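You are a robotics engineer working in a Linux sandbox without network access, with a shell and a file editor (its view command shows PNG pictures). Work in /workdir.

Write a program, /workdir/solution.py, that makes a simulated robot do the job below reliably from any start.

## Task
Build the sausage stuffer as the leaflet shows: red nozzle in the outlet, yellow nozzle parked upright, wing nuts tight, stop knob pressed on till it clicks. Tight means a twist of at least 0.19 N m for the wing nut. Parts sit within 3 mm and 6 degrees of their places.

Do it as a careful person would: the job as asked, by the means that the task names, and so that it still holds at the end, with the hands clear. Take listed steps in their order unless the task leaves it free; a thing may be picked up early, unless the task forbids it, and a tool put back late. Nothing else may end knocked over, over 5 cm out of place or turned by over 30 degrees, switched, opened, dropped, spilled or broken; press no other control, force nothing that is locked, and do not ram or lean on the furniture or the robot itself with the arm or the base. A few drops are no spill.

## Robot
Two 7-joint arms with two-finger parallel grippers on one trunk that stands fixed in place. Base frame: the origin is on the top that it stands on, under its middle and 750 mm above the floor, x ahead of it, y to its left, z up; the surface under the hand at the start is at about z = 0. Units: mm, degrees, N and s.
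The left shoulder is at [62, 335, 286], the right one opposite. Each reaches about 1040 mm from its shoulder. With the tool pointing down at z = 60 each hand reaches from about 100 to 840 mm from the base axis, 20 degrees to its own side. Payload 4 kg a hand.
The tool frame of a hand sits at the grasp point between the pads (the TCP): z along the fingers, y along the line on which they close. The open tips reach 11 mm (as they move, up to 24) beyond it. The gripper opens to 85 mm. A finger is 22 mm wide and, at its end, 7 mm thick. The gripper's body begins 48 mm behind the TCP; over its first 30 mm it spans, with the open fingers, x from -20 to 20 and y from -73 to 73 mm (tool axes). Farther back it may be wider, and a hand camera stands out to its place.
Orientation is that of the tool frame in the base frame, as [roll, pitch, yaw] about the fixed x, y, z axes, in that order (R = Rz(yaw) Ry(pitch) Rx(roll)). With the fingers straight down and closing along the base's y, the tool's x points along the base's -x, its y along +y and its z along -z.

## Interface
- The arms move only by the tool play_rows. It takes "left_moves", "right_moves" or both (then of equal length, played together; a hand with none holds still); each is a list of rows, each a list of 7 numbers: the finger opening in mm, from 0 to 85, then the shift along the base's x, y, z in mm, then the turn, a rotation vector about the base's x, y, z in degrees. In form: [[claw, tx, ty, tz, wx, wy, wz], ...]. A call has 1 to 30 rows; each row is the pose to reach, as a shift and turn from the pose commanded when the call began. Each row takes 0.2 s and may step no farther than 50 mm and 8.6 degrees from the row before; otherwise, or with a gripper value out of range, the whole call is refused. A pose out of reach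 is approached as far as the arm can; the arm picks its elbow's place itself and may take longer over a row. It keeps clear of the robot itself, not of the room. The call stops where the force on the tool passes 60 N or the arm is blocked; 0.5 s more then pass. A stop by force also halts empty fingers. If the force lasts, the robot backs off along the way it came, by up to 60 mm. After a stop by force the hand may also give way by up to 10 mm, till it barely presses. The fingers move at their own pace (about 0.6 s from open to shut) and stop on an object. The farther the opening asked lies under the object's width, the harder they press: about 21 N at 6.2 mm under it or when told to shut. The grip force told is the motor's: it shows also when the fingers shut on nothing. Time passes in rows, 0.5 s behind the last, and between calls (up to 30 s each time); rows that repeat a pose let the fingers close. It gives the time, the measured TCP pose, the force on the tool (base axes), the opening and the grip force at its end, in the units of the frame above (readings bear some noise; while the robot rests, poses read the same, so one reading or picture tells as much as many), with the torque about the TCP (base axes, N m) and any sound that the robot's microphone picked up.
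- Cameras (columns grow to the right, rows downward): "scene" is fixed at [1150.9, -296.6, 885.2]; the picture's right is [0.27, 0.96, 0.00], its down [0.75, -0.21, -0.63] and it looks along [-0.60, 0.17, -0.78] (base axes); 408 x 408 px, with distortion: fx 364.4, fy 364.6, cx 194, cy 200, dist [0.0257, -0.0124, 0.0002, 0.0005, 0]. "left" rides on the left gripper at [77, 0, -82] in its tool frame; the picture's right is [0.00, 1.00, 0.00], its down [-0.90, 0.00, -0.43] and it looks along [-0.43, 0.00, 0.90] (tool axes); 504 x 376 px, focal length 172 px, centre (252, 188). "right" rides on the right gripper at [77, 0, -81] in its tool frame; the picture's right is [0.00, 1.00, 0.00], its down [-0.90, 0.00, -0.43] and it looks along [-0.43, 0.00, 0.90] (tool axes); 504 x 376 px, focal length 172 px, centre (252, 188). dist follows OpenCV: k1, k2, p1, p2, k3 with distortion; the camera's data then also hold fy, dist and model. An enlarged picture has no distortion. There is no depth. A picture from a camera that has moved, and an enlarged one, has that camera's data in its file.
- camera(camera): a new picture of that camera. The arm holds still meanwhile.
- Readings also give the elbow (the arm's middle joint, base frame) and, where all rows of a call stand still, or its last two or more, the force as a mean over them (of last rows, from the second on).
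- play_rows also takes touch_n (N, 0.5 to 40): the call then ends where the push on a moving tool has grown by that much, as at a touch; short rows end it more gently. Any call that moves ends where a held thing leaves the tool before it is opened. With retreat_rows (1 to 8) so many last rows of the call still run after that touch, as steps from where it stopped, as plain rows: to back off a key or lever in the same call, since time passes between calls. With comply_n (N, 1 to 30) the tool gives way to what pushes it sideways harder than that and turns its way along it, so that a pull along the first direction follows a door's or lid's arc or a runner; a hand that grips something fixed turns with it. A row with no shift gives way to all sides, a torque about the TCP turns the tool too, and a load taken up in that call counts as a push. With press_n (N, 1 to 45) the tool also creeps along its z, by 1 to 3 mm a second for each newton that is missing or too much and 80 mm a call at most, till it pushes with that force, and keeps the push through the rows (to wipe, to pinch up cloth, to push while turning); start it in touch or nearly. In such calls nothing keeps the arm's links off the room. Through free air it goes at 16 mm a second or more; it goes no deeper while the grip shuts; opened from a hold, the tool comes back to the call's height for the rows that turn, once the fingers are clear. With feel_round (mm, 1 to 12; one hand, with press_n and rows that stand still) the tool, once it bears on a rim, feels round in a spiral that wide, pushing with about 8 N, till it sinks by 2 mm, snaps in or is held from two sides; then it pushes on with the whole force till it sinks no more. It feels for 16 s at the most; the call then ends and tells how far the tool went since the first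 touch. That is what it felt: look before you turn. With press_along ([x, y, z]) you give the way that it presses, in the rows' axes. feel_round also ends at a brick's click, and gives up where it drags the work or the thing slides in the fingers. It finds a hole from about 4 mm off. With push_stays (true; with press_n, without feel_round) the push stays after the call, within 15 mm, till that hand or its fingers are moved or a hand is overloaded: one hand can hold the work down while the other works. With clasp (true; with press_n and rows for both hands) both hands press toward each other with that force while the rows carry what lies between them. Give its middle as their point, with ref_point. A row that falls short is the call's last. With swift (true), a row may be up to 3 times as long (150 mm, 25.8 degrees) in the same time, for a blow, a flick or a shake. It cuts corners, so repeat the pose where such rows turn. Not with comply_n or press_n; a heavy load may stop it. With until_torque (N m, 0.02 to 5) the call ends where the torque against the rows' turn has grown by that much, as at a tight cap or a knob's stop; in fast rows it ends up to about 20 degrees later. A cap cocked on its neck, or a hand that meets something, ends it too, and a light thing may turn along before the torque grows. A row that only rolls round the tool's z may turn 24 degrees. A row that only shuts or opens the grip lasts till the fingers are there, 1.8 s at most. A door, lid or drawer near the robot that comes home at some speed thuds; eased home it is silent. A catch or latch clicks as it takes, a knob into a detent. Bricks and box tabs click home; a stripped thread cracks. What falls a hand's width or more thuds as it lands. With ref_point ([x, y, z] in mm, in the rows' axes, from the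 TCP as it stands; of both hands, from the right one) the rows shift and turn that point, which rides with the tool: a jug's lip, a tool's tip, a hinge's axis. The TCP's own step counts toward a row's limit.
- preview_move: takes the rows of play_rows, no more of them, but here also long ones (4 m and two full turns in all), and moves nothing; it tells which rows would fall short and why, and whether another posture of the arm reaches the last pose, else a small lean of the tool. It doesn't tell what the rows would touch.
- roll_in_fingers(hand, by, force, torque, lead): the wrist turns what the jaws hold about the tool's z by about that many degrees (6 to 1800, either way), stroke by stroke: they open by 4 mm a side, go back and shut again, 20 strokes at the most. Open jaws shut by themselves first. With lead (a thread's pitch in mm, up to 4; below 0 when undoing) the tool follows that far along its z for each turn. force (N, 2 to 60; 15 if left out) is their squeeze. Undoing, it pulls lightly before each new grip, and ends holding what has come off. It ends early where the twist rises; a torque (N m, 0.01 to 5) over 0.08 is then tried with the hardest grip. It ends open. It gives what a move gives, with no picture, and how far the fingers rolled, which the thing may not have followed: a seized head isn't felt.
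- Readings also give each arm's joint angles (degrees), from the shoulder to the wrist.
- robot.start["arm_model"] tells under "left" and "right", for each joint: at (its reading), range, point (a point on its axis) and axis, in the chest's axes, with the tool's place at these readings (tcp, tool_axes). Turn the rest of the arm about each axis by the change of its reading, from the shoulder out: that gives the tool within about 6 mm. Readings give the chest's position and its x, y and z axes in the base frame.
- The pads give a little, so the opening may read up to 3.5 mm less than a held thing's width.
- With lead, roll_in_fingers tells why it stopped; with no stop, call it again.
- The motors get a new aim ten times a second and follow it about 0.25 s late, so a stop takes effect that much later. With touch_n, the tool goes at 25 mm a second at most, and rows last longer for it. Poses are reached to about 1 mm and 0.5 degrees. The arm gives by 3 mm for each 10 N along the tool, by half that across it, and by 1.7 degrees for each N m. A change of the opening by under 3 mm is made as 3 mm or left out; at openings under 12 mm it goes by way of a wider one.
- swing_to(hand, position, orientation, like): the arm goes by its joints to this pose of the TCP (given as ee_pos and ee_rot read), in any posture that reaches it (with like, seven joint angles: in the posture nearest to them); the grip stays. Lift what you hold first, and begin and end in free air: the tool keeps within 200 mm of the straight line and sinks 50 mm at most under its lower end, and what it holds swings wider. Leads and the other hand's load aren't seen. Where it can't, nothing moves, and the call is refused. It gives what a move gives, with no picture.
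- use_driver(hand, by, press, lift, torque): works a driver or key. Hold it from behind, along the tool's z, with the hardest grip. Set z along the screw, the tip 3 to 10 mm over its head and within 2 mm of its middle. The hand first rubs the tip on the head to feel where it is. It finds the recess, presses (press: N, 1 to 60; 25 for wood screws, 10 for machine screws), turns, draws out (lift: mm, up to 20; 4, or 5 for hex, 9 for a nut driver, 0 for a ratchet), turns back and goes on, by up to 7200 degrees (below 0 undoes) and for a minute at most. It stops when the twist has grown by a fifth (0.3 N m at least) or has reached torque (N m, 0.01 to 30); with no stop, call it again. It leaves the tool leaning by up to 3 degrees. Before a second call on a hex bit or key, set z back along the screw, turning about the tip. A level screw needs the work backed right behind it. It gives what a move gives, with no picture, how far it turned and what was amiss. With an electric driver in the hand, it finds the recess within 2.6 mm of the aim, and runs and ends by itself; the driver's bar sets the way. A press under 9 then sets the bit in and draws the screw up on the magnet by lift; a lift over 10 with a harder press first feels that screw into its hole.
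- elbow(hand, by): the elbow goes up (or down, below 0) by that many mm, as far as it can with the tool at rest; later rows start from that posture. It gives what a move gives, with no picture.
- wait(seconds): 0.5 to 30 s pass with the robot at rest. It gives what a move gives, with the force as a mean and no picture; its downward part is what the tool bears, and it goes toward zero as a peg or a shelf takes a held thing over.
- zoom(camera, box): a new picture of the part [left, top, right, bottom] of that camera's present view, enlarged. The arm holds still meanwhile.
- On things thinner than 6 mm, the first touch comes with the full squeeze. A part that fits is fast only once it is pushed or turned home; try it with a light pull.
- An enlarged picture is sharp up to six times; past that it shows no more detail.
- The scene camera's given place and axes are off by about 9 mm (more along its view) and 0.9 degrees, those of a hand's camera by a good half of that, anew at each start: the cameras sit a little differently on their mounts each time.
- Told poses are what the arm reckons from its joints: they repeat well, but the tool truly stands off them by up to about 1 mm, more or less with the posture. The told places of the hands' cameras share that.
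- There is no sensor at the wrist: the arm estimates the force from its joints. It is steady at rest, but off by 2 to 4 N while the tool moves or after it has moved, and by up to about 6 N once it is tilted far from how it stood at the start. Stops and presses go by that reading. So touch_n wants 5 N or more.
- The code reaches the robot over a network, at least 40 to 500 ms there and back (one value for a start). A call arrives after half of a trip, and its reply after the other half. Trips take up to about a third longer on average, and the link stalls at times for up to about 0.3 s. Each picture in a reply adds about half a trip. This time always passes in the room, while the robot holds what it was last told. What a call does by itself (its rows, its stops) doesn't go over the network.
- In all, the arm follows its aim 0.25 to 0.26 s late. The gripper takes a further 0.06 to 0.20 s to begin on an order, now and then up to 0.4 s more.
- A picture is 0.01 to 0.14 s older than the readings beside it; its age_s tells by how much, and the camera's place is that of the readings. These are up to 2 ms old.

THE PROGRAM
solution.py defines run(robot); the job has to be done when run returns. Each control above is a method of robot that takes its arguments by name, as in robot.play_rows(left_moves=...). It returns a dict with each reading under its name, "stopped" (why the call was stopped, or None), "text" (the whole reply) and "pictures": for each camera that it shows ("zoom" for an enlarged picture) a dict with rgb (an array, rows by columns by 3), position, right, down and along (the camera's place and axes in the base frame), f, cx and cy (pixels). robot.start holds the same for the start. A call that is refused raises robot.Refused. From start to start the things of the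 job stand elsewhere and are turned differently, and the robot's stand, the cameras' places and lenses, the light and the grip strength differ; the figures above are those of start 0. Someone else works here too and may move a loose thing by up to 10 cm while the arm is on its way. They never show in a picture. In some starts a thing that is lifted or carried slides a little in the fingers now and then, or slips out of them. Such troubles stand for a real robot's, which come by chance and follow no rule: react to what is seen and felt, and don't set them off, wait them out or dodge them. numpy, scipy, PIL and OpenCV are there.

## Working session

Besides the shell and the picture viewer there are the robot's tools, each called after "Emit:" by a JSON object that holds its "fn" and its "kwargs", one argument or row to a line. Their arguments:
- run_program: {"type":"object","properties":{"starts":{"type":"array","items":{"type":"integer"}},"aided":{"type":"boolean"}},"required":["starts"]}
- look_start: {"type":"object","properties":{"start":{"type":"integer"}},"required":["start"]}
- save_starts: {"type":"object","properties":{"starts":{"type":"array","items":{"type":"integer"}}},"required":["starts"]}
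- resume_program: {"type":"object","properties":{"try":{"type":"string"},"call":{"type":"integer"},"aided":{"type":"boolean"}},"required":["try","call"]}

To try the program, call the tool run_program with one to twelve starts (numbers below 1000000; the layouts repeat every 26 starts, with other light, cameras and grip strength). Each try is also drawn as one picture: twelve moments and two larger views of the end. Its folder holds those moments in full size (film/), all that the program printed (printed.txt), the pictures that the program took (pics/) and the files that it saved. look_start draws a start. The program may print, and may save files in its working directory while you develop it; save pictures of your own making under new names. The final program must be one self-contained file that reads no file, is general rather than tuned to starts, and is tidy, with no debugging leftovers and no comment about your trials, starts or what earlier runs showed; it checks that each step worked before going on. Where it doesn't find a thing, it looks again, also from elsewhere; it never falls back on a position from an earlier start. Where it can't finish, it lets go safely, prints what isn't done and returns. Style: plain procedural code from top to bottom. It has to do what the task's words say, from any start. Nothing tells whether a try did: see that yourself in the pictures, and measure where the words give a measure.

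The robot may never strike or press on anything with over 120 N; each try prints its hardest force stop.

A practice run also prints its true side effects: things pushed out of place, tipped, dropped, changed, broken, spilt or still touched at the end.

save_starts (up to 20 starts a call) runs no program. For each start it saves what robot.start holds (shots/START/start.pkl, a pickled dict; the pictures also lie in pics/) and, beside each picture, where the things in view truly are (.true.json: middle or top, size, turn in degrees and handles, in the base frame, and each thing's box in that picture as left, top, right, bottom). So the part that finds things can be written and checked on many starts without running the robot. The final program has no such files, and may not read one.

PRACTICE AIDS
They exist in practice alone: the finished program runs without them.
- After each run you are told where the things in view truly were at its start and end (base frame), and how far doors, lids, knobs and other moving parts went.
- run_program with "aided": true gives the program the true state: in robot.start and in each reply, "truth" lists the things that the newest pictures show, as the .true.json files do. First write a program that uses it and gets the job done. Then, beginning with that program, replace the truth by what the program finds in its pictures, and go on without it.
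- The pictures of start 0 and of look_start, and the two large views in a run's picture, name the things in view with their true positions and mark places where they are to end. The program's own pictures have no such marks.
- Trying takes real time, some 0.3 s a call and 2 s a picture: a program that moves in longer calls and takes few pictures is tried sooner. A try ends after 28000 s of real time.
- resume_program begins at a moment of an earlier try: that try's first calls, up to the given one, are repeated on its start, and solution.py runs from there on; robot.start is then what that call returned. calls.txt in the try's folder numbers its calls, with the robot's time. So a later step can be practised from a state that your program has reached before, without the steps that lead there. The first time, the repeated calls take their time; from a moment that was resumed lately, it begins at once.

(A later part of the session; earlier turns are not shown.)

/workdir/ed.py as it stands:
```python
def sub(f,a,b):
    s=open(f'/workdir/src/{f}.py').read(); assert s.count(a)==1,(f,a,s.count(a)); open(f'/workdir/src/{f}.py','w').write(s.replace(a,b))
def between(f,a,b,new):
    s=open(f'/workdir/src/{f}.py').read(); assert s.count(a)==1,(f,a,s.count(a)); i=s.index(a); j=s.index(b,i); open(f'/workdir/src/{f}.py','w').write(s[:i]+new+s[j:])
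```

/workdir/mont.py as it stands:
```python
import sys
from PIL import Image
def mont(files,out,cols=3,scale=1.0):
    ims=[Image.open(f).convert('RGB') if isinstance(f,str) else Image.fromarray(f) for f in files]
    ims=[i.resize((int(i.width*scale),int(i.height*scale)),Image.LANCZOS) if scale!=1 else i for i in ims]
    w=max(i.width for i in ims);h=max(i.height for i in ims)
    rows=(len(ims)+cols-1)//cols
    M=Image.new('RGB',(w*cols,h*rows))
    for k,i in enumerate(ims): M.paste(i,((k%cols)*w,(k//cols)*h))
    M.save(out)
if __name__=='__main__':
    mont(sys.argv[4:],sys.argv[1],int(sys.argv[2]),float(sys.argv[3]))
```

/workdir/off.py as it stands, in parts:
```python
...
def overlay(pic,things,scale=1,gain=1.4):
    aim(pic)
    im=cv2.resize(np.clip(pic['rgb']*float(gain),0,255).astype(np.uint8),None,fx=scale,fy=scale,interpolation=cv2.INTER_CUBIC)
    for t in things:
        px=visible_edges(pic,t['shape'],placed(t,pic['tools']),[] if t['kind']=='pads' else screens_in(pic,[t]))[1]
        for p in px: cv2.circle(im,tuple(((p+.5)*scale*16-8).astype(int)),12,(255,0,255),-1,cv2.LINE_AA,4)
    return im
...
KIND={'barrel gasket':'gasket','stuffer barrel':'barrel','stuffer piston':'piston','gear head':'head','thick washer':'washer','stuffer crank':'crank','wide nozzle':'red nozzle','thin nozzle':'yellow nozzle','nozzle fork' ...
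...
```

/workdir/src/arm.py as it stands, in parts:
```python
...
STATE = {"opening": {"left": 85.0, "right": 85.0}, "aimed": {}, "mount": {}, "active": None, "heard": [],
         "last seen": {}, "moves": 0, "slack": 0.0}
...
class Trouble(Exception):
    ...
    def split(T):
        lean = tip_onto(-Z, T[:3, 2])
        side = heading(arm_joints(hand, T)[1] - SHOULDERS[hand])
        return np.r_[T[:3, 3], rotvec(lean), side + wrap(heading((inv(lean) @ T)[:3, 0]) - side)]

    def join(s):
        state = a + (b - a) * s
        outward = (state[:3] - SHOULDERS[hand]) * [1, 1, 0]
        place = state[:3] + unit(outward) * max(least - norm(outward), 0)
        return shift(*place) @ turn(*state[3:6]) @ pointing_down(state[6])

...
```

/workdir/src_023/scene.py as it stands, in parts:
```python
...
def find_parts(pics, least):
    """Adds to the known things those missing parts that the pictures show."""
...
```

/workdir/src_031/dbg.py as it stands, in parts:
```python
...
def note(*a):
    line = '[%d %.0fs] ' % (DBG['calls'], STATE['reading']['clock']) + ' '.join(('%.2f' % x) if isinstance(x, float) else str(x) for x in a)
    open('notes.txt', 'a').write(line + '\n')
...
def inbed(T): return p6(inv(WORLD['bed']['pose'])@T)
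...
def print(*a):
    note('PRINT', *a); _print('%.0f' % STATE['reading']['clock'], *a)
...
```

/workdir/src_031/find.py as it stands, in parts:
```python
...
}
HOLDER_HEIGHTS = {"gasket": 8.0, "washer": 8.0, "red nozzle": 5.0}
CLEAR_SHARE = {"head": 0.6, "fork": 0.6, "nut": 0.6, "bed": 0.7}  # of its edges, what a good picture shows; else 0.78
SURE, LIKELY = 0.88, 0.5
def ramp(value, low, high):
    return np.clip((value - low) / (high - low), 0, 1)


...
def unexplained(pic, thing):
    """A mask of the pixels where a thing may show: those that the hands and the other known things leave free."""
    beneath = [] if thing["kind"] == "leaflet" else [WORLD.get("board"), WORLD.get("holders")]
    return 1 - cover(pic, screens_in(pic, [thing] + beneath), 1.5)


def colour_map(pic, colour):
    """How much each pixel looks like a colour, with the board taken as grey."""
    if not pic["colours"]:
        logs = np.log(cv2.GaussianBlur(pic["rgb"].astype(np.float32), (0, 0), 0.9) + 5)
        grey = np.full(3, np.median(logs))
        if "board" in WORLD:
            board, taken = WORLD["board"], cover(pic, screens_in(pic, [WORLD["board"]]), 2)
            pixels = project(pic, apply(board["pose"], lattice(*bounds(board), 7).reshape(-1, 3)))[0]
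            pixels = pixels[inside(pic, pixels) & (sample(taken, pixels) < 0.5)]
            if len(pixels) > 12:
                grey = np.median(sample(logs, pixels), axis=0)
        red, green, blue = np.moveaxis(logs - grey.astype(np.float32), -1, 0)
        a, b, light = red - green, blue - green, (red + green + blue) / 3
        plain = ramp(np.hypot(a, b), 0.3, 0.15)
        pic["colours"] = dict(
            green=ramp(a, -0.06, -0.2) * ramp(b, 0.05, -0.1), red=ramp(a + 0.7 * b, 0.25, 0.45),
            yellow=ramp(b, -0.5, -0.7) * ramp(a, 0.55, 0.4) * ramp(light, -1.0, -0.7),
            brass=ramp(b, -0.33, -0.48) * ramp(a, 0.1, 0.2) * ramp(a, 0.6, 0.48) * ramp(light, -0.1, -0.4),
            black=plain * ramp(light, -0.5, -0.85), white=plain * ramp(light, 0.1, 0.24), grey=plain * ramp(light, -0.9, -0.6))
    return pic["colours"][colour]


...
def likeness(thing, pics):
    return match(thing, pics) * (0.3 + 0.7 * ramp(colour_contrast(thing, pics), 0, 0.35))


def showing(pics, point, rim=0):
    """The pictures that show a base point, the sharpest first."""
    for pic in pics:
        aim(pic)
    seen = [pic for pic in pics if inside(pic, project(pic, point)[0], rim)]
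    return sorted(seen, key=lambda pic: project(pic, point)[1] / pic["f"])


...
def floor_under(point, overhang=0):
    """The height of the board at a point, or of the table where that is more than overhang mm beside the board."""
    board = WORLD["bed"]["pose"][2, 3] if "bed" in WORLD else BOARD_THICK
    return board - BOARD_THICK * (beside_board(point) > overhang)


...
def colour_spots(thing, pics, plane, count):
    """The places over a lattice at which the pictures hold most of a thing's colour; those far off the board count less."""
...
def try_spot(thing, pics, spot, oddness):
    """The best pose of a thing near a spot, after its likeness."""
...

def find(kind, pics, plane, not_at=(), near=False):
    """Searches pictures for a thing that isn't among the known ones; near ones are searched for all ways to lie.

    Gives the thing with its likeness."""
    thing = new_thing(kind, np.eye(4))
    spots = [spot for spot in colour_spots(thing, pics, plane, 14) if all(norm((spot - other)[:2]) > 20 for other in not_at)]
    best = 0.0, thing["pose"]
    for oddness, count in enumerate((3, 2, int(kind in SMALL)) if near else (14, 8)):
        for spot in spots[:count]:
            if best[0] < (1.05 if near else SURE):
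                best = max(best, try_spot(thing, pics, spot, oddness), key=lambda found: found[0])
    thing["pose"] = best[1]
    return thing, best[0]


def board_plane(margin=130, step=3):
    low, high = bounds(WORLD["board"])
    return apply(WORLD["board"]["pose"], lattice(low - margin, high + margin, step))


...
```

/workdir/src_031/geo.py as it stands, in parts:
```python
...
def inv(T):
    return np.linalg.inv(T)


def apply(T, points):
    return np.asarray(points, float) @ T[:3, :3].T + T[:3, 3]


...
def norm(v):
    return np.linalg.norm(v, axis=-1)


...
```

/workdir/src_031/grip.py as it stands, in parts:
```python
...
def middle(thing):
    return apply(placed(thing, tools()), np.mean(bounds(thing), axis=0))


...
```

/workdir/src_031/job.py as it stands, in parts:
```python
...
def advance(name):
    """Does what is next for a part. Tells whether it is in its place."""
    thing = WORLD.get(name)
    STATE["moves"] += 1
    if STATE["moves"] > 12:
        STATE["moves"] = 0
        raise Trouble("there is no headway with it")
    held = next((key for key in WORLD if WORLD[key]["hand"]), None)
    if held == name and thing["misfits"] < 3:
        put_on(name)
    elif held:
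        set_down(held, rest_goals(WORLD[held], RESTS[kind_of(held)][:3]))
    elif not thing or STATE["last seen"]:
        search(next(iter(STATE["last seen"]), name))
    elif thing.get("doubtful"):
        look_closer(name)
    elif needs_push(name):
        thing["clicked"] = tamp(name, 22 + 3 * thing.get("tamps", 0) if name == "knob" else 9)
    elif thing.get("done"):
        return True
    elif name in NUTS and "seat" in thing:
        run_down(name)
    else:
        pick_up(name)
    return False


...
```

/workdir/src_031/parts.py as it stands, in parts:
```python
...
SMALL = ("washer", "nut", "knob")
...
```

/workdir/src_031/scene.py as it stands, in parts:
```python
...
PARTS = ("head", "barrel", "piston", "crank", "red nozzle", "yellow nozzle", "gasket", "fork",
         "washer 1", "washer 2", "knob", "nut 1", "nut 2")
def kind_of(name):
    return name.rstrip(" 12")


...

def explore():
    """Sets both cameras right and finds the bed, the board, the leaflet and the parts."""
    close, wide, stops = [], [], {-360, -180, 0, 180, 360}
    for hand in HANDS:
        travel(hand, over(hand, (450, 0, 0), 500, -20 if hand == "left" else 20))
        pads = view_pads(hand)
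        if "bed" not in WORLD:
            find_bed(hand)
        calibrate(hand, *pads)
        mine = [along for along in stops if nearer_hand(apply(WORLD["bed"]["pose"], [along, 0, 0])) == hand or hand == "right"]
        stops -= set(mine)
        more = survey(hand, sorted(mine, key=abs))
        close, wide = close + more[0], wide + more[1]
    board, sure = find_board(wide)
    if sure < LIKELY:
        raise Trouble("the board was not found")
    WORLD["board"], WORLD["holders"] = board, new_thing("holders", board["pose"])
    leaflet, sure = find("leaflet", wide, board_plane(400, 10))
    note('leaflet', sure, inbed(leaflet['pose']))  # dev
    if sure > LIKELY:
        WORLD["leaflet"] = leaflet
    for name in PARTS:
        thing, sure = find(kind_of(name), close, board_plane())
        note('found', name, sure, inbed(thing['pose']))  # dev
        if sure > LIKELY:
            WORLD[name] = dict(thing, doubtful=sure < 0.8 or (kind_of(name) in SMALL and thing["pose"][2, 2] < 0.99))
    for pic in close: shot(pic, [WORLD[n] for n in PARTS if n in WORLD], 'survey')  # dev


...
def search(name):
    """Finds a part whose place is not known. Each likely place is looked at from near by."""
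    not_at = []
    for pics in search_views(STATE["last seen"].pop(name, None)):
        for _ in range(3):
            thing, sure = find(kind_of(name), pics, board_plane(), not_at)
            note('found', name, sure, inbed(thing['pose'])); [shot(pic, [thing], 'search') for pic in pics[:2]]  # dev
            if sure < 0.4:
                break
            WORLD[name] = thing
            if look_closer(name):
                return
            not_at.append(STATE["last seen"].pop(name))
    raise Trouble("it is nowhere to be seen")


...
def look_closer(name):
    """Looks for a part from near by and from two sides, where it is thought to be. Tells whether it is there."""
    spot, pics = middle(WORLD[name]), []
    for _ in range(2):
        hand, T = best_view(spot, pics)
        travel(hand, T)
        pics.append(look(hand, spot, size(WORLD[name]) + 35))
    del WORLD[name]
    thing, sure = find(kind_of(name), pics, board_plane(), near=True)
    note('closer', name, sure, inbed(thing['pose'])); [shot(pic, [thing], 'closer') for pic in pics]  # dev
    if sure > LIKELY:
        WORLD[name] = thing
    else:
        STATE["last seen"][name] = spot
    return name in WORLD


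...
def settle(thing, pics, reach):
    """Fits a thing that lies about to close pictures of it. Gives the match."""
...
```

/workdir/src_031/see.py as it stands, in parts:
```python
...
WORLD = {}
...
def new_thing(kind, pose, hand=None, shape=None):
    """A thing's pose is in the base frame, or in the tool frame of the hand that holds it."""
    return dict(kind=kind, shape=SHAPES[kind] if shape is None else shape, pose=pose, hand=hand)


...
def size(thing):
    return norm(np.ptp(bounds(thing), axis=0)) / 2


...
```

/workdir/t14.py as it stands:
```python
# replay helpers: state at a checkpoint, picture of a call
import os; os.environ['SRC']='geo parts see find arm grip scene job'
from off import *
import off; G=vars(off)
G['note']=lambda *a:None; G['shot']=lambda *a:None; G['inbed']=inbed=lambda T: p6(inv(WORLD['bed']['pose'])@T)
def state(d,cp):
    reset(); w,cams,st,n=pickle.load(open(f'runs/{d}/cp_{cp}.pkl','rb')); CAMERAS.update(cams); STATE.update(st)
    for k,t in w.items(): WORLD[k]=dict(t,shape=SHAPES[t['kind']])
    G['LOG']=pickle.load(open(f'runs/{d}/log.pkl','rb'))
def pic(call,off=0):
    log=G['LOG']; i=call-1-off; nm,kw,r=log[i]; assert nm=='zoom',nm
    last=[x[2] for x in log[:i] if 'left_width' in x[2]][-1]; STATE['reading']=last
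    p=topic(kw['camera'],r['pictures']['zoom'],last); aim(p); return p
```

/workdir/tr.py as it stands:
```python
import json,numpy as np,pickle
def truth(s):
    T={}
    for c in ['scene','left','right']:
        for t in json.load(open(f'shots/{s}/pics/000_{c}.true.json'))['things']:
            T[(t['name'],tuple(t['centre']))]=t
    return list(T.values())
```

```bash
cd /workdir && python3 an.py 031
```

```text
== 031_start183 [115 351s] end cpu 222
   [71 162s] found barrel 0.72 [-186.99 38.06 4.41 7.46 17.2 134.93]
   [75 185s] found barrel 0.72 [-186.99 38.06 4.41 7.46 17.2 134.93]
   [115 351s] Traceback (most recent call last):
 File "solution.py", line 2275, in run
 _run(robot)
 ~~~~^^^^^^^
 File "solution.py", line 2207, in run
 mount(to_do[0])
 ~~~~~^^^^^^^^^^
 File "solution.py", line 2258, in mount
 _mount(name)
 ~~~~~~^^^^^^
 File "solution.py", line 2185, in mount
 keep_at(name, lambda: advance(name), 8)
 ~~~~~~~^^^^^^^^^^^^^^^^^^^^^^^^^^^^^^^^
 File "solution.py", line 2147, in keep_at
 while not action():
 ~~~~~~^^
 File "solution.py", line 2185, in <lambda>
 keep_at(name, lambda: advance(name), 8)
 ~~~~~~~^^^^^^
 File "solution.py", line 2169, in advance
 search(next(iter(STATE["last seen"]), name))
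 ~~~~~~^^^^^^^^^^^^^^^^^^^^^^^^^^^^^^^^^^^^^^
 File "solution.py", line 1481, in search
 for pics in search_views(STATE["last seen"].pop(name, None)):
 ~~~~~~~~~~~~^^^^^^^^^^^^^^^^^^^^^^^^^^^^^^^^^^^^
 File "solution.py", line 1475, in search_views
 yield [pic for hand in HANDS for pic in survey(hand, shares[hand], twist)[0]]
 ~~~~~~^^^^^^^^^^^^^^^^^^^^^^^^^^^
 File "solution.py", line 2265, in survey
 if twist: raise RuntimeError('dev: long search')
 ^^^^^^^^^^^^^^^^^^^^^^^^^^^^^^^^^^^^^^
RuntimeError: dev: long search

   gas 1.20/1.0/0
   strokes 
== 031_start185 [463 884s] end cpu 156
   [166 289s] confirm washer 2 [-1.05 1.04 6.64 0.1 0.14 0. ] 1.00 [-69.06 -169.39 7.74 0.05 0.08 -40.17]
   gas 1.22/1.4/0, bar 0.97/3.0/0, bar 1.13/0.5/0, pis 0.84/2.8/0, hea 0.88/0.5/0, was1 0.95/0.5/0, was2 0.95/0.6/0, <snap | stopp>, kno 0.96/0.8/0, cra 1.03/4.1/3, TAMP, cra 0.81/0.5/2, red 1.13/0.5/3, for 1.22/1.7/2, yel 1.14/1.9/1
   strokes 1 1 1 1 1 1 1 1 1 1 1 2 2 2 2 2 2 2 2 2 2 2:159 | 2:59! 1:16! 2:6!
== 031_start188 [478 1025s] end cpu 162
   [149 274s] held washer [-3.27 -0.14 2. ] [-0.19 -2.26 -0. ] 0.92
   [153 281s] slide washer 1 short 3.79 F [-0.7 -0.6 8. ] w 22.80
   [154 298s] play_rows the right tool went since the first touch: [0.6, 0.6, -2.2]
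   [155 298s] slide washer 1 short 1.48 F [-0.5 -2.9 12. ] w 21.30
   [186 370s] held nut [-0.7 -0.11 -0.2 ] [-0.21 -0.37 0.42] 0.63
   [191 384s] held nut [0.03 -0.04 0.34] [0.23 0.18 -0.04] 0.68
   [365 817s] confirm knob [-0.12 -0.04 -0.03 -0.2 -0.11 0. ] 0.71 [-39.18 -117.65 -0.55 0.03 0.03 -101.65]
   gas 1.19/1.2/0, bar 0.98/0.5/0, pis 0.83/1.6/0, hea 0.86/0.6/0, was1 0.97/1.7/1, was2 0.93/0.5/0, (set nut), (set nut), <snap | stopp>, kno 0.94/0.7/0, cra 0.91/4.9/2, TAMP, cra 0.74/0.8/2, red 1.06/0.6/3, for 1.19/1.3/1, yel 1.10/1.4/0
   strokes 1 1 1 1 1 1 1 1 1 1 2 2 2 2 2 2 2 2 2 2 2 | 2:73! 1:151 2:0! 1:32!
== 031_start192 [498 1131s] end cpu 296
   [43 74s] found nut 2 0.72 [200.86 -230.1 -12.08 -0.03 -0.03 -77.29]
   [138 278s] held washer [-3.17 -0.83 2.48] [0.06 -3.05 0. ] 0.79
   [195 431s] held nut [-0.59 0.95 -0.39] [-1.23 -0.58 4.01] 1.08
   [268 604s] held nut [-2.9 0.42 0.9 ] [0.16 -0.42 0.49] 1.09
   [386 911s] bed [1.82 -2.64 0.42 -0. -0. -0.47] 0.92 1144.87
   [482 1108s] bed [-1.18 2.07 -0.09 -0. 0. 0.17] 0.96 1738.79
   gas 1.21/1.1/0, bar 1.06/0.5/0, pis 0.84/1.0/0, hea 0.95/1.0/0, was1 0.94/0.3/0, was2 0.91/0.6/0, (set nut), (set nut), <snap | stopp>, kno 0.90/0.2/0, cra 1.06/4.7/3, TAMP, cra 0.77/1.1/2, red 1.14/0.4/2, for 1.22/1.3/2, yel 1.10/1.8/1
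   strokes 1 1 1 1 1 1 1 1 1 2 2 2 2 2 2 2 2 2 2 2 | 2:102! 1:154 2:4! 1:148 2:0! 1:26 2:0! 1:30!
== 031_start193 [462 1028s] end cpu 148
   [43 112s] confirm gasket [-1.51 0.25 6.07 0.51 -0.79 -0. ] 1.16 [-372.05 -44.57 7.04 -0.62 -0.8 -178.33]
   [52 128s] held gasket [-6.84 -0.36 -0.76] [-1.41 -0.6 -0.34] 1.10
   [376 844s] bed [0.06 0.18 -0.27 -0. 0. -0.01] 0.69 935.19
   [438 974s] slide fork short 23.31 F [-0.1 0.3 4.6] w 26.00
   [439 983s] play_rows the right tool went since the first touch: [-1.1, -0.7, -23.0] | stopped in row 2 (right hand): it sank and bears again, or is held from two sides; t
   (set gasket), gas 1.18/1.1/1, bar 0.99/0.8/0, pis 0.81/1.0/0, hea 0.90/0.6/0, was1 0.98/0.5/0, was2 0.95/0.4/0, <snap>, kno 1.00/1.1/0, cra 1.06/7.3/3, TAMP, cra 0.79/1.1/2, (set yellow), red 1.07/0.7/2, for 1.14/0.8/1, yel 1.07/1.4/0
   strokes 1 1 1 1 1 1 1 1 1 1 1 2 2 2 2 2 2 2 2 2 2 2 | 2:57! 1:39! 2:1!
== 031_start196 [123 342s] end cpu 215
   [42 68s] found barrel 0.73 [-181.22 -8.66 -0.71 -0.32 -0.16 -140.42]
   [79 160s] found barrel 0.72 [-196.19 -26.2 3.81 -4.87 10.43 48.53]
   [83 184s] found barrel 0.72 [-196.19 -26.2 3.81 -4.87 10.43 48.53]
   [123 342s] Traceback (most recent call last):
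 File "solution.py", line 2275, in run
 _run(robot)
 ~~~~^^^^^^^
 File "solution.py", line 2207, in run
 mount(to_do[0])
 ~~~~~^^^^^^^^^^
 File "solution.py", line 2258, in mount
 _mount(name)
 ~~~~~~^^^^^^
 File "solution.py", line 2185, in mount
 keep_at(name, lambda: advance(name), 8)
 ~~~~~~~^^^^^^^^^^^^^^^^^^^^^^^^^^^^^^^^
 File "solution.py", line 2147, in keep_at
 while not action():
 ~~~~~~^^
 File "solution.py", line 2185, in <lambda>
 keep_at(name, lambda: advance(name), 8)
 ~~~~~~~^^^^^^
 File "solution.py", line 2169, in advance
 search(next(iter(STATE["last seen"]), name))
 ~~~~~~^^^^^^^^^^^^^^^^^^^^^^^^^^^^^^^^^^^^^^
 File "solution.py", line 1481, in search
 for pics in search_views(STATE["last seen"].pop(name, None)):
 ~~~~~~~~~~~~^^^^^^^^^^^^^^^^^^^^^^^^^^^^^^^^^^^^
 File "solution.py", line 1475, in search_views
 yield [pic for hand in HANDS for pic in survey(hand, shares[hand], twist)[0]]
 ~~~~~~^^^^^^^^^^^^^^^^^^^^^^^^^^^
 File "solution.py", line 2265, in survey
 if twist: raise RuntimeError('dev: long search')
 ^^^^^^^^^^^^^^^^^^^^^^^^^^^^^^^^^^^^^^
RuntimeError: dev: long search

   gas 1.20/1.4/0
   strokes 
== 031_start197 [514 1076s] end cpu 196
   [118 233s] PRINT head: it slipped out of the fingers
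   [270 574s] held nut [0.29 -0.12 0.5 ] [-0.03 0.05 0.04] 0.62
   [464 986s] slide fork short 23.53 F [2.3 1. -0.3] w 26.00
   [465 998s] play_rows the right tool went since the first touch: [2.1, -1.0, -22.8] | stopped in row 2 (right hand): it sank and bears again, or is held from two sides; th
   gas 1.21/1.9/0, bar 1.00/2.9/0, pis 0.74/1.0/0, hea 0.97/0.9/0, was1 0.94/1.1/0, was2 0.91/0.6/0, (set nut), <snap | stopp>, kno 0.95/0.4/0, cra 1.05/4.5/2, TAMP, cra 0.77/0.8/2, red 1.12/0.8/2, for 1.13/3.1/2, TAMP, for 1.17/3.3/2, TAMP, for 0.46/7.5/2, for 1.20/2.0/2, yel 1.11/1.5/1
   strokes 1 1 1 1 1 1 1 1 1 1 1 2 2 2 2 2 2 2 2 2 2 2:164 2:51! | 2:2! 1:49! 2:4! 1:0!
== 031_start199 [222 465s] end cpu 215
   [41 67s] found washer 2 0.61 [150.1 9.76 7.94 0.08 0.06 -137.52]
   [41 67s] found knob 0.71 [-68.85 -167.03 0.09 -0.35 0.03 -139.02]
   [93 180s] play_rows heard: thud | stopped in row 8 (right hand): the held thing left the tool; the commanded pose is now the measured one
   [93 180s] PRINT piston: it slipped out of the fingers
   [178 324s] found washer 2 0.74 [96.2 71.82 -0.06 -0.03 0.04 -132.53]
   [184 351s] found washer 2 0.68 [149.86 8.86 7.96 0.02 0.07 -130.03]
   [189 376s] found washer 2 0.63 [95.75 39.78 -0.01 -0.04 0.01 -145.03]
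   [218 444s] found washer 2 0.52 [99.01 -71.56 -0.33 -0.07 0.01 -135.03]
   [222 465s] found washer 2 0.36 [97.58 -35.33 -0.08 -0.06 0.04 -132.53]
   [222 465s] Traceback (most recent call last):
 File "solution.py", line 2275, in run
 _run(robot)
 ~~~~^^^^^^^
 File "solution.py", line 2207, in run
 mount(to_do[0])
 ~~~~~^^^^^^^^^^
 File "solution.py", line 2258, in mount
 _mount(name)
 ~~~~~~^^^^^^
 File "solution.py", line 2185, in mount
 keep_at(name, lambda: advance(name), 8)
 ~~~~~~~^^^^^^^^^^^^^^^^^^^^^^^^^^^^^^^^
 File "solution.py", line 2147, in keep_at
 while not action():
 ~~~~~~^^
 File "solution.py", line 2185, in <lambda>
 keep_at(name, lambda: advance(name), 8)
 ~~~~~~~^^^^^^
 File "solution.py", line 2169, in advance
 search(next(iter(STATE["last seen"]), name))
 ~~~~~~^^^^^^^^^^^^^^^^^^^^^^^^^^^^^^^^^^^^^^
 File "solution.py", line 1481, in search
 for pics in search_views(STATE["last seen"].pop(name, None)):
 ~~~~~~~~~~~~^^^^^^^^^^^^^^^^^^^^^^^^^^^^^^^^^^^^
 File "solution.py", line 1475, in search_views
 yield [pic for hand in HANDS for pic in survey(hand, shares[hand], twist)[0]]
 ~~~~~~^^^^^^^^^^^^^^^^^^^^^^^^^^^
 File "solution.py", line 2265, in survey
 if twist: raise RuntimeError('dev: long search')
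 ^^^^^^^^^^^^^^^^^^^^^^^^^^^^^^^^^^^^^^
RuntimeError: dev: long search

   gas 1.18/0.9/0, bar 1.01/0.4/0, <thud | stopp>, pis 0.88/2.1/0, hea 0.96/0.6/0, was1 0.94/0.5/0
   strokes 
```

```bash
cd /workdir && for s in 183 196 199; do echo == $s; grep "found\|closer\|leaflet\| cam " runs/031_start$s/notes.txt | cut -c1-130; done; python3 mont.py /tmp/a.png 4 0.75 $(ls runs/031_start183/o_*.jpg | awk -F'o_' '$2+0>55' | head -12)
```

```text
== 183
[13 37s] left cam [-0.29  5.15 -1.65 -0.44  0.28 -0.51] bed [424.93 -28.75  12.56   0.     0.   135.14] 1.03 0.91
[35 68s] right cam [-0.78 -5.01 -1.02  0.03 -0.15  0.07] bed [425.02 -28.34  11.88   0.     0.   135.31] 1.07 0.96
[43 76s] leaflet 1.13 [-235.8   269.19  -11.35    0.69    0.29   -7.35]
[43 76s] found head 0.98 [341.83   5.59  -0.78  -0.25  -0.28  17.31]
[43 76s] found barrel 0.79 [-166.68   58.59   -0.73   -0.32   -0.21 -131.99]
[43 76s] found piston 1.07 [-361.03   76.43   -0.11   -0.36    0.12 -132.83]
[43 76s] found crank 0.90 [-201.04 -174.03   13.26  -69.82  -67.41   70.94]
[43 76s] found red nozzle 0.97 [ 269.43 -155.98   21.65  127.89   -0.35  126.35]
[43 76s] found yellow nozzle 1.00 [  34.82 -226.77  -11.38   -0.03    0.08 -137.98]
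[43 76s] found gasket 1.16 [-372.66  -43.97    8.12    0.46    0.15 -141.22]
[43 76s] found fork 1.02 [ 108.   -170.03   -0.4     0.22   -1.87   -0.05]
[43 76s] found washer 1 1.07 [-126.06 -168.98    7.98   -0.04    0.06 -140.31]
[43 76s] found washer 2 1.13 [ -71.05 -169.38    7.87   -0.03   -0.04 -137.81]
[43 76s] found knob 1.03 [-450.56    0.71  -12.12    0.15    0.24 -135.31]
[43 76s] found nut 1 1.12 [-168.62  -27.05    0.06    0.32    0.28  -89.67]
[43 76s] found nut 2 1.06 [ -17.11 -139.79    0.14   -0.46   -0.15 -116.  ]
[63 143s] closer barrel 0.22 [-110.03  132.59   38.46   80.37  -60.32   81.51]
[67 154s] found barrel 0.96 [-165.66   57.99   -0.93    0.22   -0.44 -143.36]
[71 162s] closer barrel 0.23 [-78.56  17.16  40.24 -57.06 -76.64 -56.73]
[71 162s] found barrel 0.72 [-186.99   38.06    4.41    7.46   17.2   134.93]
[75 185s] closer barrel 0.22 [ -70.74   83.83   11.92   17.21    4.51 -139.43]
[75 185s] found barrel 0.72 [-186.99   38.06    4.41    7.46   17.2   134.93]
[79 208s] closer barrel 0.20 [-68.16  84.72   7.73  12.41  -7.11 -50.59]
[103 243s] found barrel 0.75 [-167.14   57.66   -0.64   -0.3    -0.22 -141.04]
[107 278s] closer barrel 0.22 [-114.22  133.79   39.64   81.83  -59.77   82.3 ]
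[107 278s] found barrel 0.75 [-167.14   57.66   -0.64   -0.3    -0.22 -141.04]
[111 314s] closer barrel 0.21 [-79.38  17.06  40.38 -57.69 -76.39 -57.3 ]
[111 314s] found barrel 0.75 [-167.14   57.66   -0.64   -0.3    -0.22 -141.04]
[115 351s] closer barrel 0.22 [-80.32  16.29  39.69 -57.07 -75.61 -57.64]
== 196
[12 35s] left cam [-2.26  5.05 11.45 -0.54  0.19 -0.02] bed [459.19   6.3   12.92   0.     0.   135.18] 1.01 0.91
[34 62s] right cam [-4.11 -1.89 -1.85 -0.05 -0.37 -0.75] bed [459.56   6.28  12.53   0.     0.   135.17] 1.06 0.91
[42 68s] leaflet 1.01 [-233.65  246.33  -11.82    0.34   -0.29    4.73]
[42 68s] found head 1.08 [349.19  97.79  -0.27  -0.24  -0.07 -94.16]
[42 68s] found barrel 0.73 [-181.22   -8.66   -0.71   -0.32   -0.16 -140.42]
[42 68s] found piston 1.06 [-360.59   76.17   -0.38   -0.31    0.29 -137.02]
[42 68s] found crank 0.90 [-199.9  -174.63   11.27  -69.72  -69.14   69.21]
[42 68s] found red nozzle 0.98 [ 270.54 -154.93   21.55  128.02   -0.17  126.38]
[42 68s] found yellow nozzle 0.99 [ 203.5  -227.21  -11.62    0.19    0.82 -134.36]
[42 68s] found gasket 1.18 [-371.97  -44.24    8.25    0.57   -0.2  -145.78]
[42 68s] found fork 1.03 [ 109.88 -169.36   -0.51    0.42   -2.2    -0.05]
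[42 68s] found washer 1 1.05 [-124.96 -169.23    7.51    0.07    0.07 -137.67]
[42 68s] found washer 2 1.05 [ -69.98 -169.39    7.64    0.09   -0.01 -137.67]
[42 68s] found knob 1.02 [  24.27 -230.49  -12.67    0.28    0.24 -131.17]
[42 68s] found nut 1 1.14 [ 214.17   14.91    0.03    0.08    0.17 -131.15]
[42 68s] found nut 2 1.03 [-122.03 -117.43   -0.63   -0.08    0.01  -47.47]
[71 140s] closer barrel 0.25 [-147.29  -43.83    9.64   -3.64   12.87   33.66]
[75 152s] found barrel 1.01 [-181.04   -9.1    -0.68    0.02   -0.37 -134.28]
[79 160s] closer barrel 0.31 [-156.99  -21.07    8.32    7.93  -12.96 -113.64]
[79 160s] found barrel 0.72 [-196.19  -26.2     3.81   -4.87   10.43   48.53]
[83 184s] closer barrel 0.33 [-156.72  -19.9     9.06    8.06  -12.87 -109.77]
[83 184s] found barrel 0.72 [-196.19  -26.2     3.81   -4.87   10.43   48.53]
[87 207s] closer barrel 0.33 [-157.02  -18.82    9.21    8.47  -12.44 -111.61]
[111 237s] found barrel 0.75 [-181.9    -8.59   -0.4    -0.41   -0.16 -126.62]
[115 270s] closer barrel 0.25 [-146.94  -43.83    9.56   -3.57   12.82   34.12]
[115 270s] found barrel 0.75 [-181.9    -8.59   -0.4    -0.41   -0.16 -126.62]
[119 305s] closer barrel 0.20 [-146.27  -70.48   39.19  113.54  -27.09  111.35]
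[119 305s] found barrel 0.75 [-181.9    -8.59   -0.4    -0.41   -0.16 -126.62]
[123 342s] closer barrel 0.32 [-158.17  -20.89    9.58  -17.24    4.42  155.17]
== 199
[13 37s] left cam [-4.18 -1.51  2.39 -0.71  0.16 -0.06] bed [ 457.97 -134.25   12.76    0.      0.    135.13] 1.02 0.94
[29 59s] right cam [ -3.25  -1.5  -16.2   -0.01   0.26  -0.18] bed [ 459.45 -134.     12.97    0.      0.    135.02] 1.07 0.88
[41 67s] leaflet 1.08 [-200.08  265.53  -10.77    0.53    0.23   -5.48]
[41 67s] found head 0.98 [380.57  75.85  -0.81  -0.19  -0.36  79.03]
[41 67s] found barrel 0.75 [-164.22  -11.61   -0.65   -0.31   -0.2  -136.95]
[41 67s] found piston 1.09 [-341.35   61.22   -1.08   -0.02    0.24 -135.71]
[41 67s] found crank 0.91 [-199.99 -175.03   11.03  -69.26  -68.03   70.28]
[41 67s] found red nozzle 0.93 [ 271.17 -152.84   21.27  128.29   -0.02  126.24]
[41 67s] found yellow nozzle 1.03 [ 234.89 -161.6    -0.78   -0.2    -0.12 -132.78]
[41 67s] found gasket 1.18 [-371.94  -45.18    7.61    0.5    -0.28 -138.31]
[41 67s] found fork 0.90 [ 109.06 -169.57   -1.69   -0.54   -1.3    -0.46]
[41 67s] found washer 1 1.11 [-125.02 -169.87    7.55    0.06    0.02 -142.52]
[41 67s] found washer 2 0.61 [ 150.1     9.76    7.94    0.08    0.06 -137.52]
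[41 67s] found knob 0.71 [ -68.85 -167.03    0.09   -0.35    0.03 -139.02]
[41 67s] found nut 1 0.91 [ 161.25  150.69  -12.49    0.28   -0.22 -138.62]
[41 67s] found nut 2 0.94 [ 146.94 -164.84   -1.19    0.1     0.1    -0.64]
[62 132s] closer barrel 0.75 [-163.64  -11.08   -0.81    0.24   -0.07 -133.15]
[99 188s] found piston 1.08 [-333.13   68.79   -0.95    0.01    0.11 -136.06]
[103 196s] closer piston 1.06 [-332.79   68.22   -0.94    0.08   -0.06 -133.26]
[174 312s] closer washer 2 0.29 [ 153.69    6.91   -0.21    0.07    0.1  -125.04]
[178 324s] found washer 2 0.74 [  96.2    71.82   -0.06   -0.03    0.04 -132.53]
[184 351s] closer washer 2 0.28 [149.18  10.4   -0.94   5.92  24.32 145.83]
[184 351s] found washer 2 0.68 [ 149.86    8.86    7.96    0.02    0.07 -130.03]
[189 376s] closer washer 2 0.40 [157.04   4.26  11.96 104.17 -37.37 104.78]
[189 376s] found washer 2 0.63 [  95.75   39.78   -0.01   -0.04    0.01 -145.03]
[196 414s] closer washer 2 0.27 [ 151.65   15.06    0.01   -0.18    0.04 -145.04]
[218 444s] found washer 2 0.52 [  99.01  -71.56   -0.33   -0.07    0.01 -135.03]
[222 465s] closer washer 2 0.21 [  90.5   -20.26    0.04    0.16   -0.09 -140.04]
[222 465s] found washer 2 0.36 [  97.58  -35.33   -0.08   -0.06    0.04 -132.53]
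```

View /tmp/a.png

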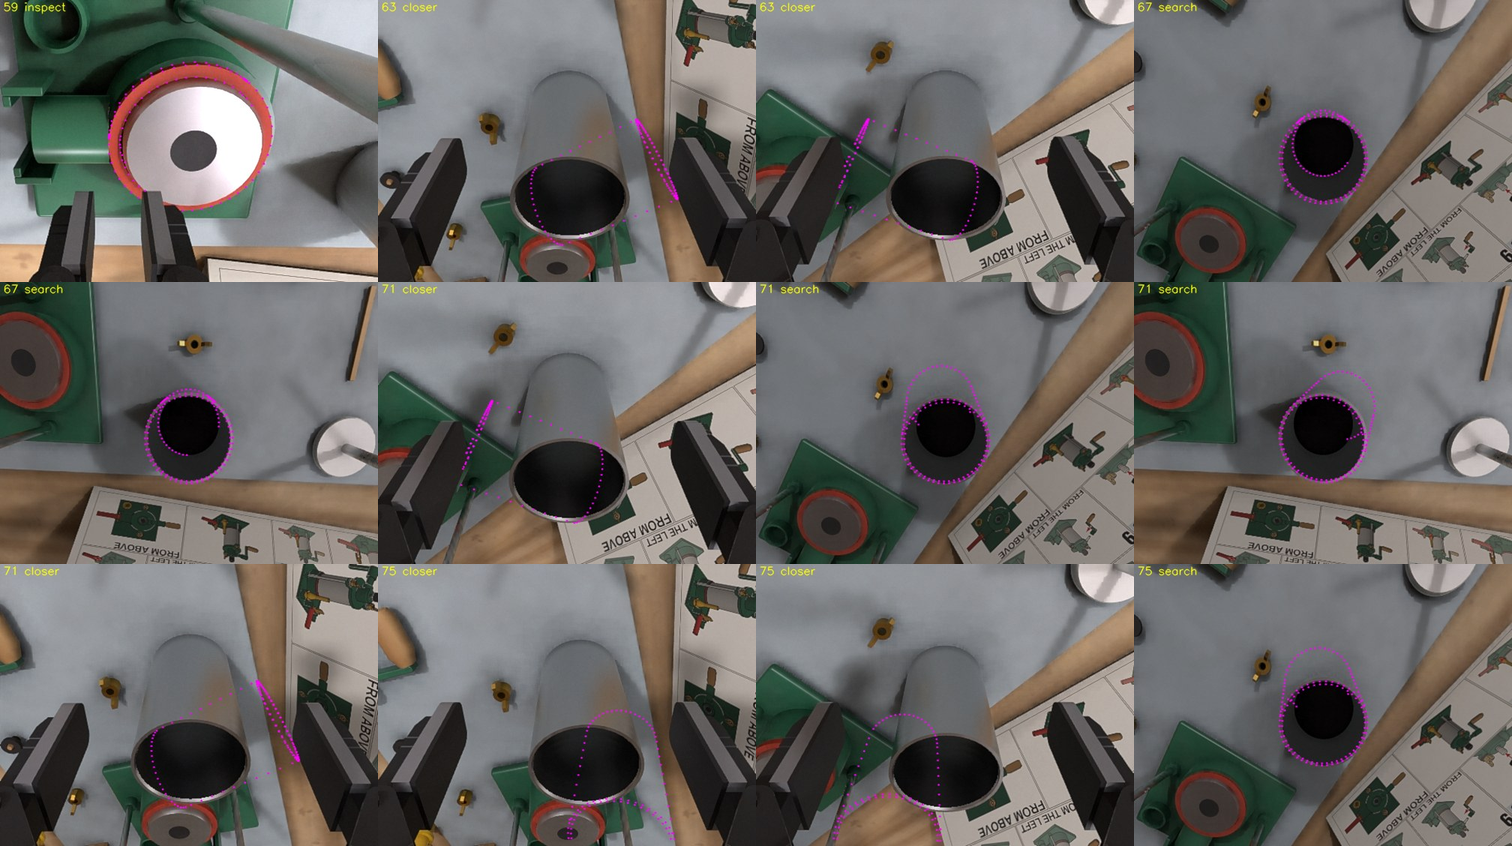

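```bash
cd /workdir && cat > t18.py <<'EOF'
from t14 import *
d='031_start199'; state(d,'gasket'); log=G['LOG']
zs=[i+1 for i,l in enumerate(log[:41]) if l[0]=='zoom' and abs((l[1]['box'][2]-l[1]['box'][0])-504)>2]
P=[pic(c) for c in zs]; print(zs,[round(p['f']) for p in P])
close=[p for c,p in zip(zs,P) if c in map(int,sys.argv[1:])] or P
for n in ('washer 2','knob','nut 1','nut 2'): del WORLD[n]
th=new_thing('washer',np.eye(4)); B=inv(WORLD['bed']['pose'])
for s in colour_spots(th,close,board_plane(),14): print(apply(B,s), '%.2f'%try_spot(th,close,s,0)[0], inbed(th['pose'])[:3])
s=apply(WORLD['bed']['pose'],[-70,-169,0]); r=try_spot(th,close,s,0); print('true',r[0],inbed(r[1])); th['pose']=r[1]
v=showing(close,s,-30)[:3]
from PIL import Image
Image.fromarray(np.vstack([np.hstack([overlay(p,[th,WORLD['washer 1']]) for p in v]),np.hstack([np.dstack([colour_map(p,'black')*255,unexplained(p,th)*80,colour_map(p,'black')*255]).astype(np.uint8) for p in v])])).save('/tmp/a.png')
EOF
ls runs/031_start199/ | head -30 | tr '\n' ' '; sed -n 1,42p runs/031_start199/calls.txt | awk '{printf "%s:%s ",$1,$4}'
```

```text
calls.txt cp_barrel.pkl cp_gasket.pkl cp_head.pkl cp_piston.pkl cp_washer_1.pkl cp_washer_2.pkl film film.png log.pkl notes.txt o_0041_0.jpg o_0041_1.jpg o_0041_2.jpg o_0041_3.jpg o_0041_4.jpg o_0041_5.jpg o_0041_6.jpg o_0041_7.jpg o_0041_8.jpg o_0041_9.jpg o_0043_0.jpg o_0046_1.jpg o_0052_2.jpg o_0054_3.jpg o_0058_4.jpg o_0062_5.jpg o_0062_6.jpg o_0064_7.jpg o_0067_8.jpg 1:play_rows 2:swing_to 3:play_rows 4:swing_to 5:play_rows 6:zoom 7:zoom 8:play_rows 9:zoom 10:play_rows 11:zoom 12:play_rows 13:zoom 14:play_rows 15:zoom 16:zoom 17:zoom 18:play_rows 19:zoom 20:zoom 21:zoom 22:play_rows 23:play_rows 24:zoom 25:zoom 26:play_rows 27:zoom 28:play_rows 29:zoom 30:play_rows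 31:zoom 32:zoom 33:zoom 34:play_rows 35:zoom 36:zoom 37:zoom 38:play_rows 39:zoom 40:zoom 41:zoom 42:play_rows 
```

```bash
cd /workdir && OMP_NUM_THREADS=1 python3 t18.py 15 16 19 20 31 32 35 36 39 40
```

```text
[6, 7, 9, 11, 13, 15, 16, 19, 20, 24, 25, 27, 29, 31, 32, 35, 36, 39, 40] [547, 544, 259, 542, 544, 397, 580, 397, 580, 520, 520, 565, 554, 426, 601, 424, 601, 358, 551]
[154.07  10.1   -0.14] 0.61 [150.56  11.58   0.13]
[-106.96  -22.69   -0.14] 0.30 [-101.82  -23.64    7.91]
[400.08  21.9   -0.14] 0.13 [395.37  14.84   7.9 ]
[115.07   7.13  -0.14] 0.34 [116.85   8.78   7.94]
[ 129.92 -175.88   -0.14] 0.24 [ 132.32 -178.73    7.88]
[112.05 -13.87  -0.14] 0.12 [110.   -14.19   0.03]
[439.14  96.87  -0.14] 0.24 [447.22 104.99 -12.03]
[-121.96  -28.67   -0.14] 0.24 [-113.78  -26.58   -0.03]
[-221.06 -151.59   -0.14] 0.36 [-219.05 -142.57    8.04]
[-115.94   -7.68   -0.13] 0.14 [-116.26  -13.23   -0.06]
[ 258.93 -163.99   -0.14] 0.13 [ 258.68 -150.63    8.06]
[106.03 -43.86  -0.14] 0.41 [ 99.15 -41.14   0.06]
[ 123.93 -160.88   -0.14] 0.24 [ 116.41 -155.4     7.97]
[-221.03 -118.59   -0.14] 0.42 [-222.5  -115.46   -0.03]
true 1.12371567702648 [ -69.64 -170.69    0.65   -0.04   -0.07 -132.52]
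```

View /tmp/a.png

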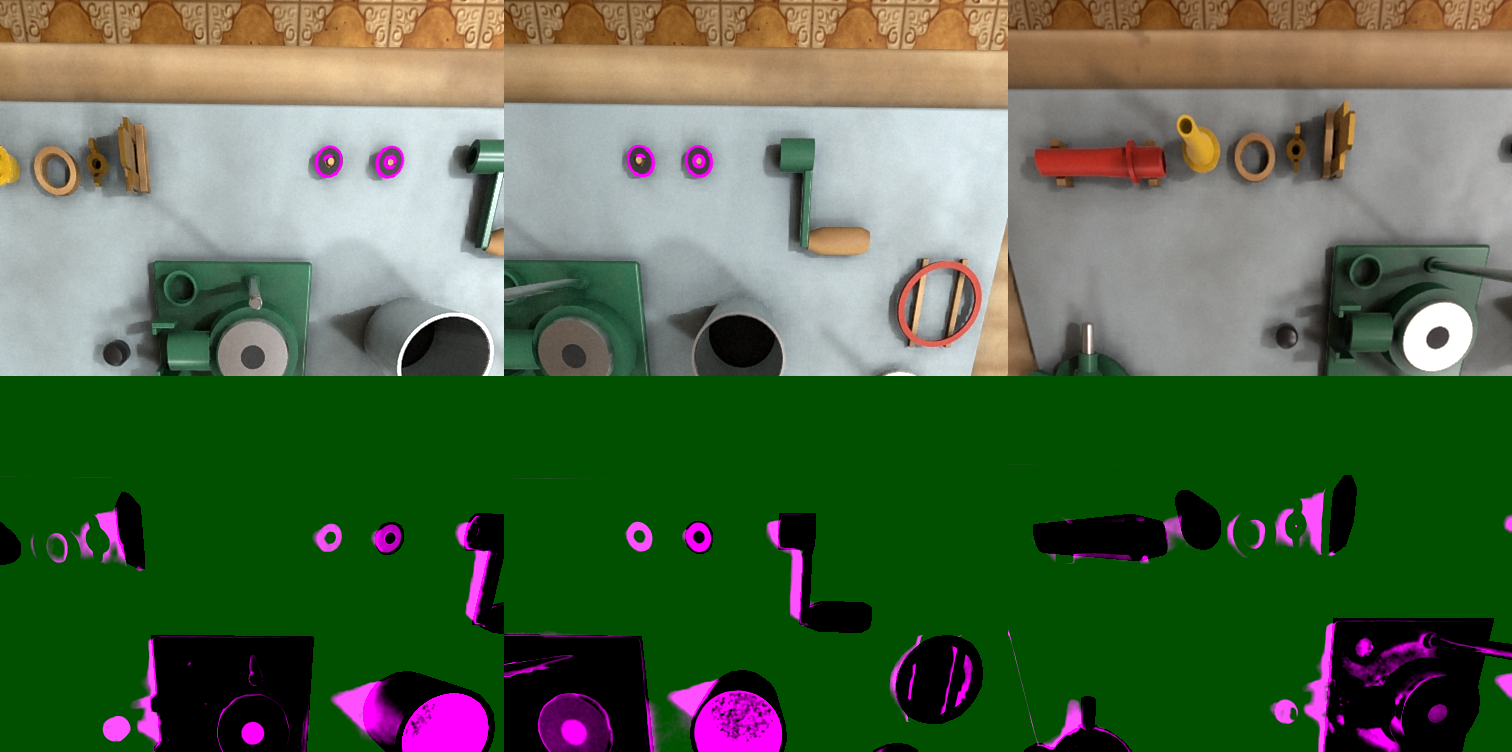

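```bash
cd /workdir && python3 - <<'EOF'
from ed import *
between('scene','    for name in PARTS:\n        thing, sure = find','    for pic in close: shot','    find_parts(close)\n')
sub('scene','def explore():','''def find_parts(pics):
    """Finds the parts in pictures of the whole board. A weak find of a small part counts only after all the clear ones."""
    for first_round, name in product((True, False), PARTS):
        small = kind_of(name) in SMALL
        if name not in WORLD and (first_round or small):
            thing, sure = find(kind_of(name), pics, board_plane())
            note('found', name, sure, inbed(thing['pose']))  # dev
            if sure > (0.8 if small and first_round else LIKELY):
                WORLD[name] = dict(thing, doubtful=sure < 0.65 or (small and (sure < 0.8 or thing["pose"][2, 2] < 0.99)))


def explore():''')
sub('scene','''    del WORLD[name]
    thing, sure = find(kind_of(name), pics, board_plane(), near=True)
''','''    thing = WORLD.pop(name)
    sure = 0 if thing["kind"] in SMALL else settle(thing, pics, 10)
    if sure < 0.7:
        thing, sure = find(thing["kind"], pics, board_plane(), near=spot)
''')
sub('scene','''        WORLD[name] = thing
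    else:''','''        WORLD[name] = dict(thing, doubtful=False)
    else:''')
between('find','def find(kind','def board_plane','''def find(kind, pics, plane, not_at=(), near=None):
    """Searches pictures for a thing that isn't among the known ones. Gives it with its likeness.

    Its holders are tried first. Pictures from near a given place are searched at few spots, but for all ways to lie."""
    thing = new_thing(kind, np.eye(4))
    holders = [apply(WORLD["board"]["pose"], (*place, 0)) for place in HOLDER_PLACES.get(kind, [])]
    taken = [middle(other) for other in WORLD.values() if other["kind"] == kind] + list(not_at)
    spots = [spot for spot in holders + colour_spots(thing, pics, plane, 26 if kind in SMALL else 14)
             if all(norm((spot - other)[:2]) > 20 for other in taken)]
    counts = len(spots), 8 + len(holders)
    if near is not None:
        spots = [spot for spot in spots if norm((spot - near)[:2]) < size(thing) + 35][:2]
        spots, counts = spots + [near * [1, 1, 0] + floor_under(near) * Z], (3, 3, int(kind in SMALL))
    best = 0.0, thing["pose"]
    for oddness, count in enumerate(counts):
        for spot in spots[:count]:
            if best[0] < (SURE if near is None else 1.05):
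                best = max(best, try_spot(thing, pics, spot, oddness), key=lambda found: found[0])
    thing["pose"] = best[1]
    return thing, best[0]


''')
sub('find','''HOLDER_HEIGHTS =''','''HOLDER_PLACES = {"washer": [(-125, -170), (-70, -170)], "fork": [(108, -170)]}  # in the board's frame
HOLDER_HEIGHTS =''')
sub('find','black=plain * ramp(light, -0.5, -0.85), white','black=plain * np.interp(light, [-1.3, -0.85, -0.5], [1, 0.6, 0]).astype(np.float32),\n            white')
sub('job','''    held = next((key for key in WORLD if WORLD[key]["hand"]), None)
''','''    held, doubtful = (next((key for key in WORLD if WORLD[key].get(mark)), None) for mark in ("hand", "doubtful"))
''')
sub('job','''    elif thing.get("doubtful"):
        look_closer(name)
''','')
sub('job','''    elif not thing or STATE["last seen"]:''','''    elif doubtful:
        look_closer(doubtful)
    elif not thing or STATE["last seen"]:''')
EOF
cat > t19.py <<'EOF'
# offline regression of find_parts on logged surveys:  python3 t19.py run_dir...
from t14 import *
from tr import truth
def survey_pics(log):
    end=next(i for i,l in enumerate(log) if i>30 and l[0]=='play_rows' and 'touch_n' in l[1]); out=[]
    for i in range(1,end-2):
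        if log[i-1][0]!='zoom' and all(log[i+k][0]=='zoom' for k in range(3)): out+=[pic(i+1),pic(i+2)]
    return out[:10]
for d in sys.argv[1:]:
    try: state(d,'gasket')
    except FileNotFoundError: continue
    P=survey_pics(G['LOG']); [WORLD.pop(n,None) for n in PARTS]; S={}
    G['note']=lambda w,n,s,p: S.update({n:s}); t=time.time(); find_parts(P)
    TR=truth(int(d.split('start')[1])%26); bad=[]
    for n in PARTS:
        if n not in WORLD: bad.append('%s MISSING %.2f'%(n,S[n])); continue
        th=WORLD[n]; c=[np.array(x['centre']) for x in TR if KIND[x['name']]==th['kind']]
        if not c: continue
        e=min(norm((middle(th)-x)[:2]) for x in c)
        if e>9 or th['doubtful']: bad.append('%s %.2f err %.0f%s'%(n,S[n],e,' doubt' if th['doubtful'] else ''))
    print(d,len(P),'%.0fs'%(time.time()-t),' '.join('%s%.2f'%(n[:2],S[n]) for n in PARTS if S[n]<0.9),'|',', '.join(bad),flush=True)
EOF
export OMP_NUM_THREADS=1; L=($(cd runs; ls -d 031_* 023_* 022_*)); (timeout 560 python3 t19.py ${L[@]:14} > /tmp/r2.txt 2>&1 &) ; timeout 560 python3 t19.py ${L[@]:0:14} > /tmp/r1.txt 2>&1; sleep 15; cat /tmp/r1.txt /tmp/r2.txt
```

```text
022_start134 10 25s ba0.89 | 
022_start135 10 43s ba0.63 | barrel 0.63 err 2 doubt
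022_start137 10 66s fo0.80 | 
022_start139 10 60s ba0.57 cr0.87 | barrel 0.57 err 1 doubt
023_start156 10 48s nu0.85 | 
023_start158 10 118s ba0.80 cr0.88 kn0.72 nu0.84 | knob 0.72 err 1 doubt, nut 2 0.84 err 0 doubt
023_start164 10 49s ba0.62 cr0.89 | barrel 0.62 err 0 doubt
023_start168 10 233s cr0.86 kn0.77 nu0.79 nu0.65 | knob 0.77 err 1 doubt, nut 1 0.79 err 1 doubt, nut 2 0.65 err 4 doubt
023_start169 10 42s  | nut 2 0.93 err 1 doubt
023_start172 10 36s cr0.89 | nut 2 0.95 err 0 doubt
```

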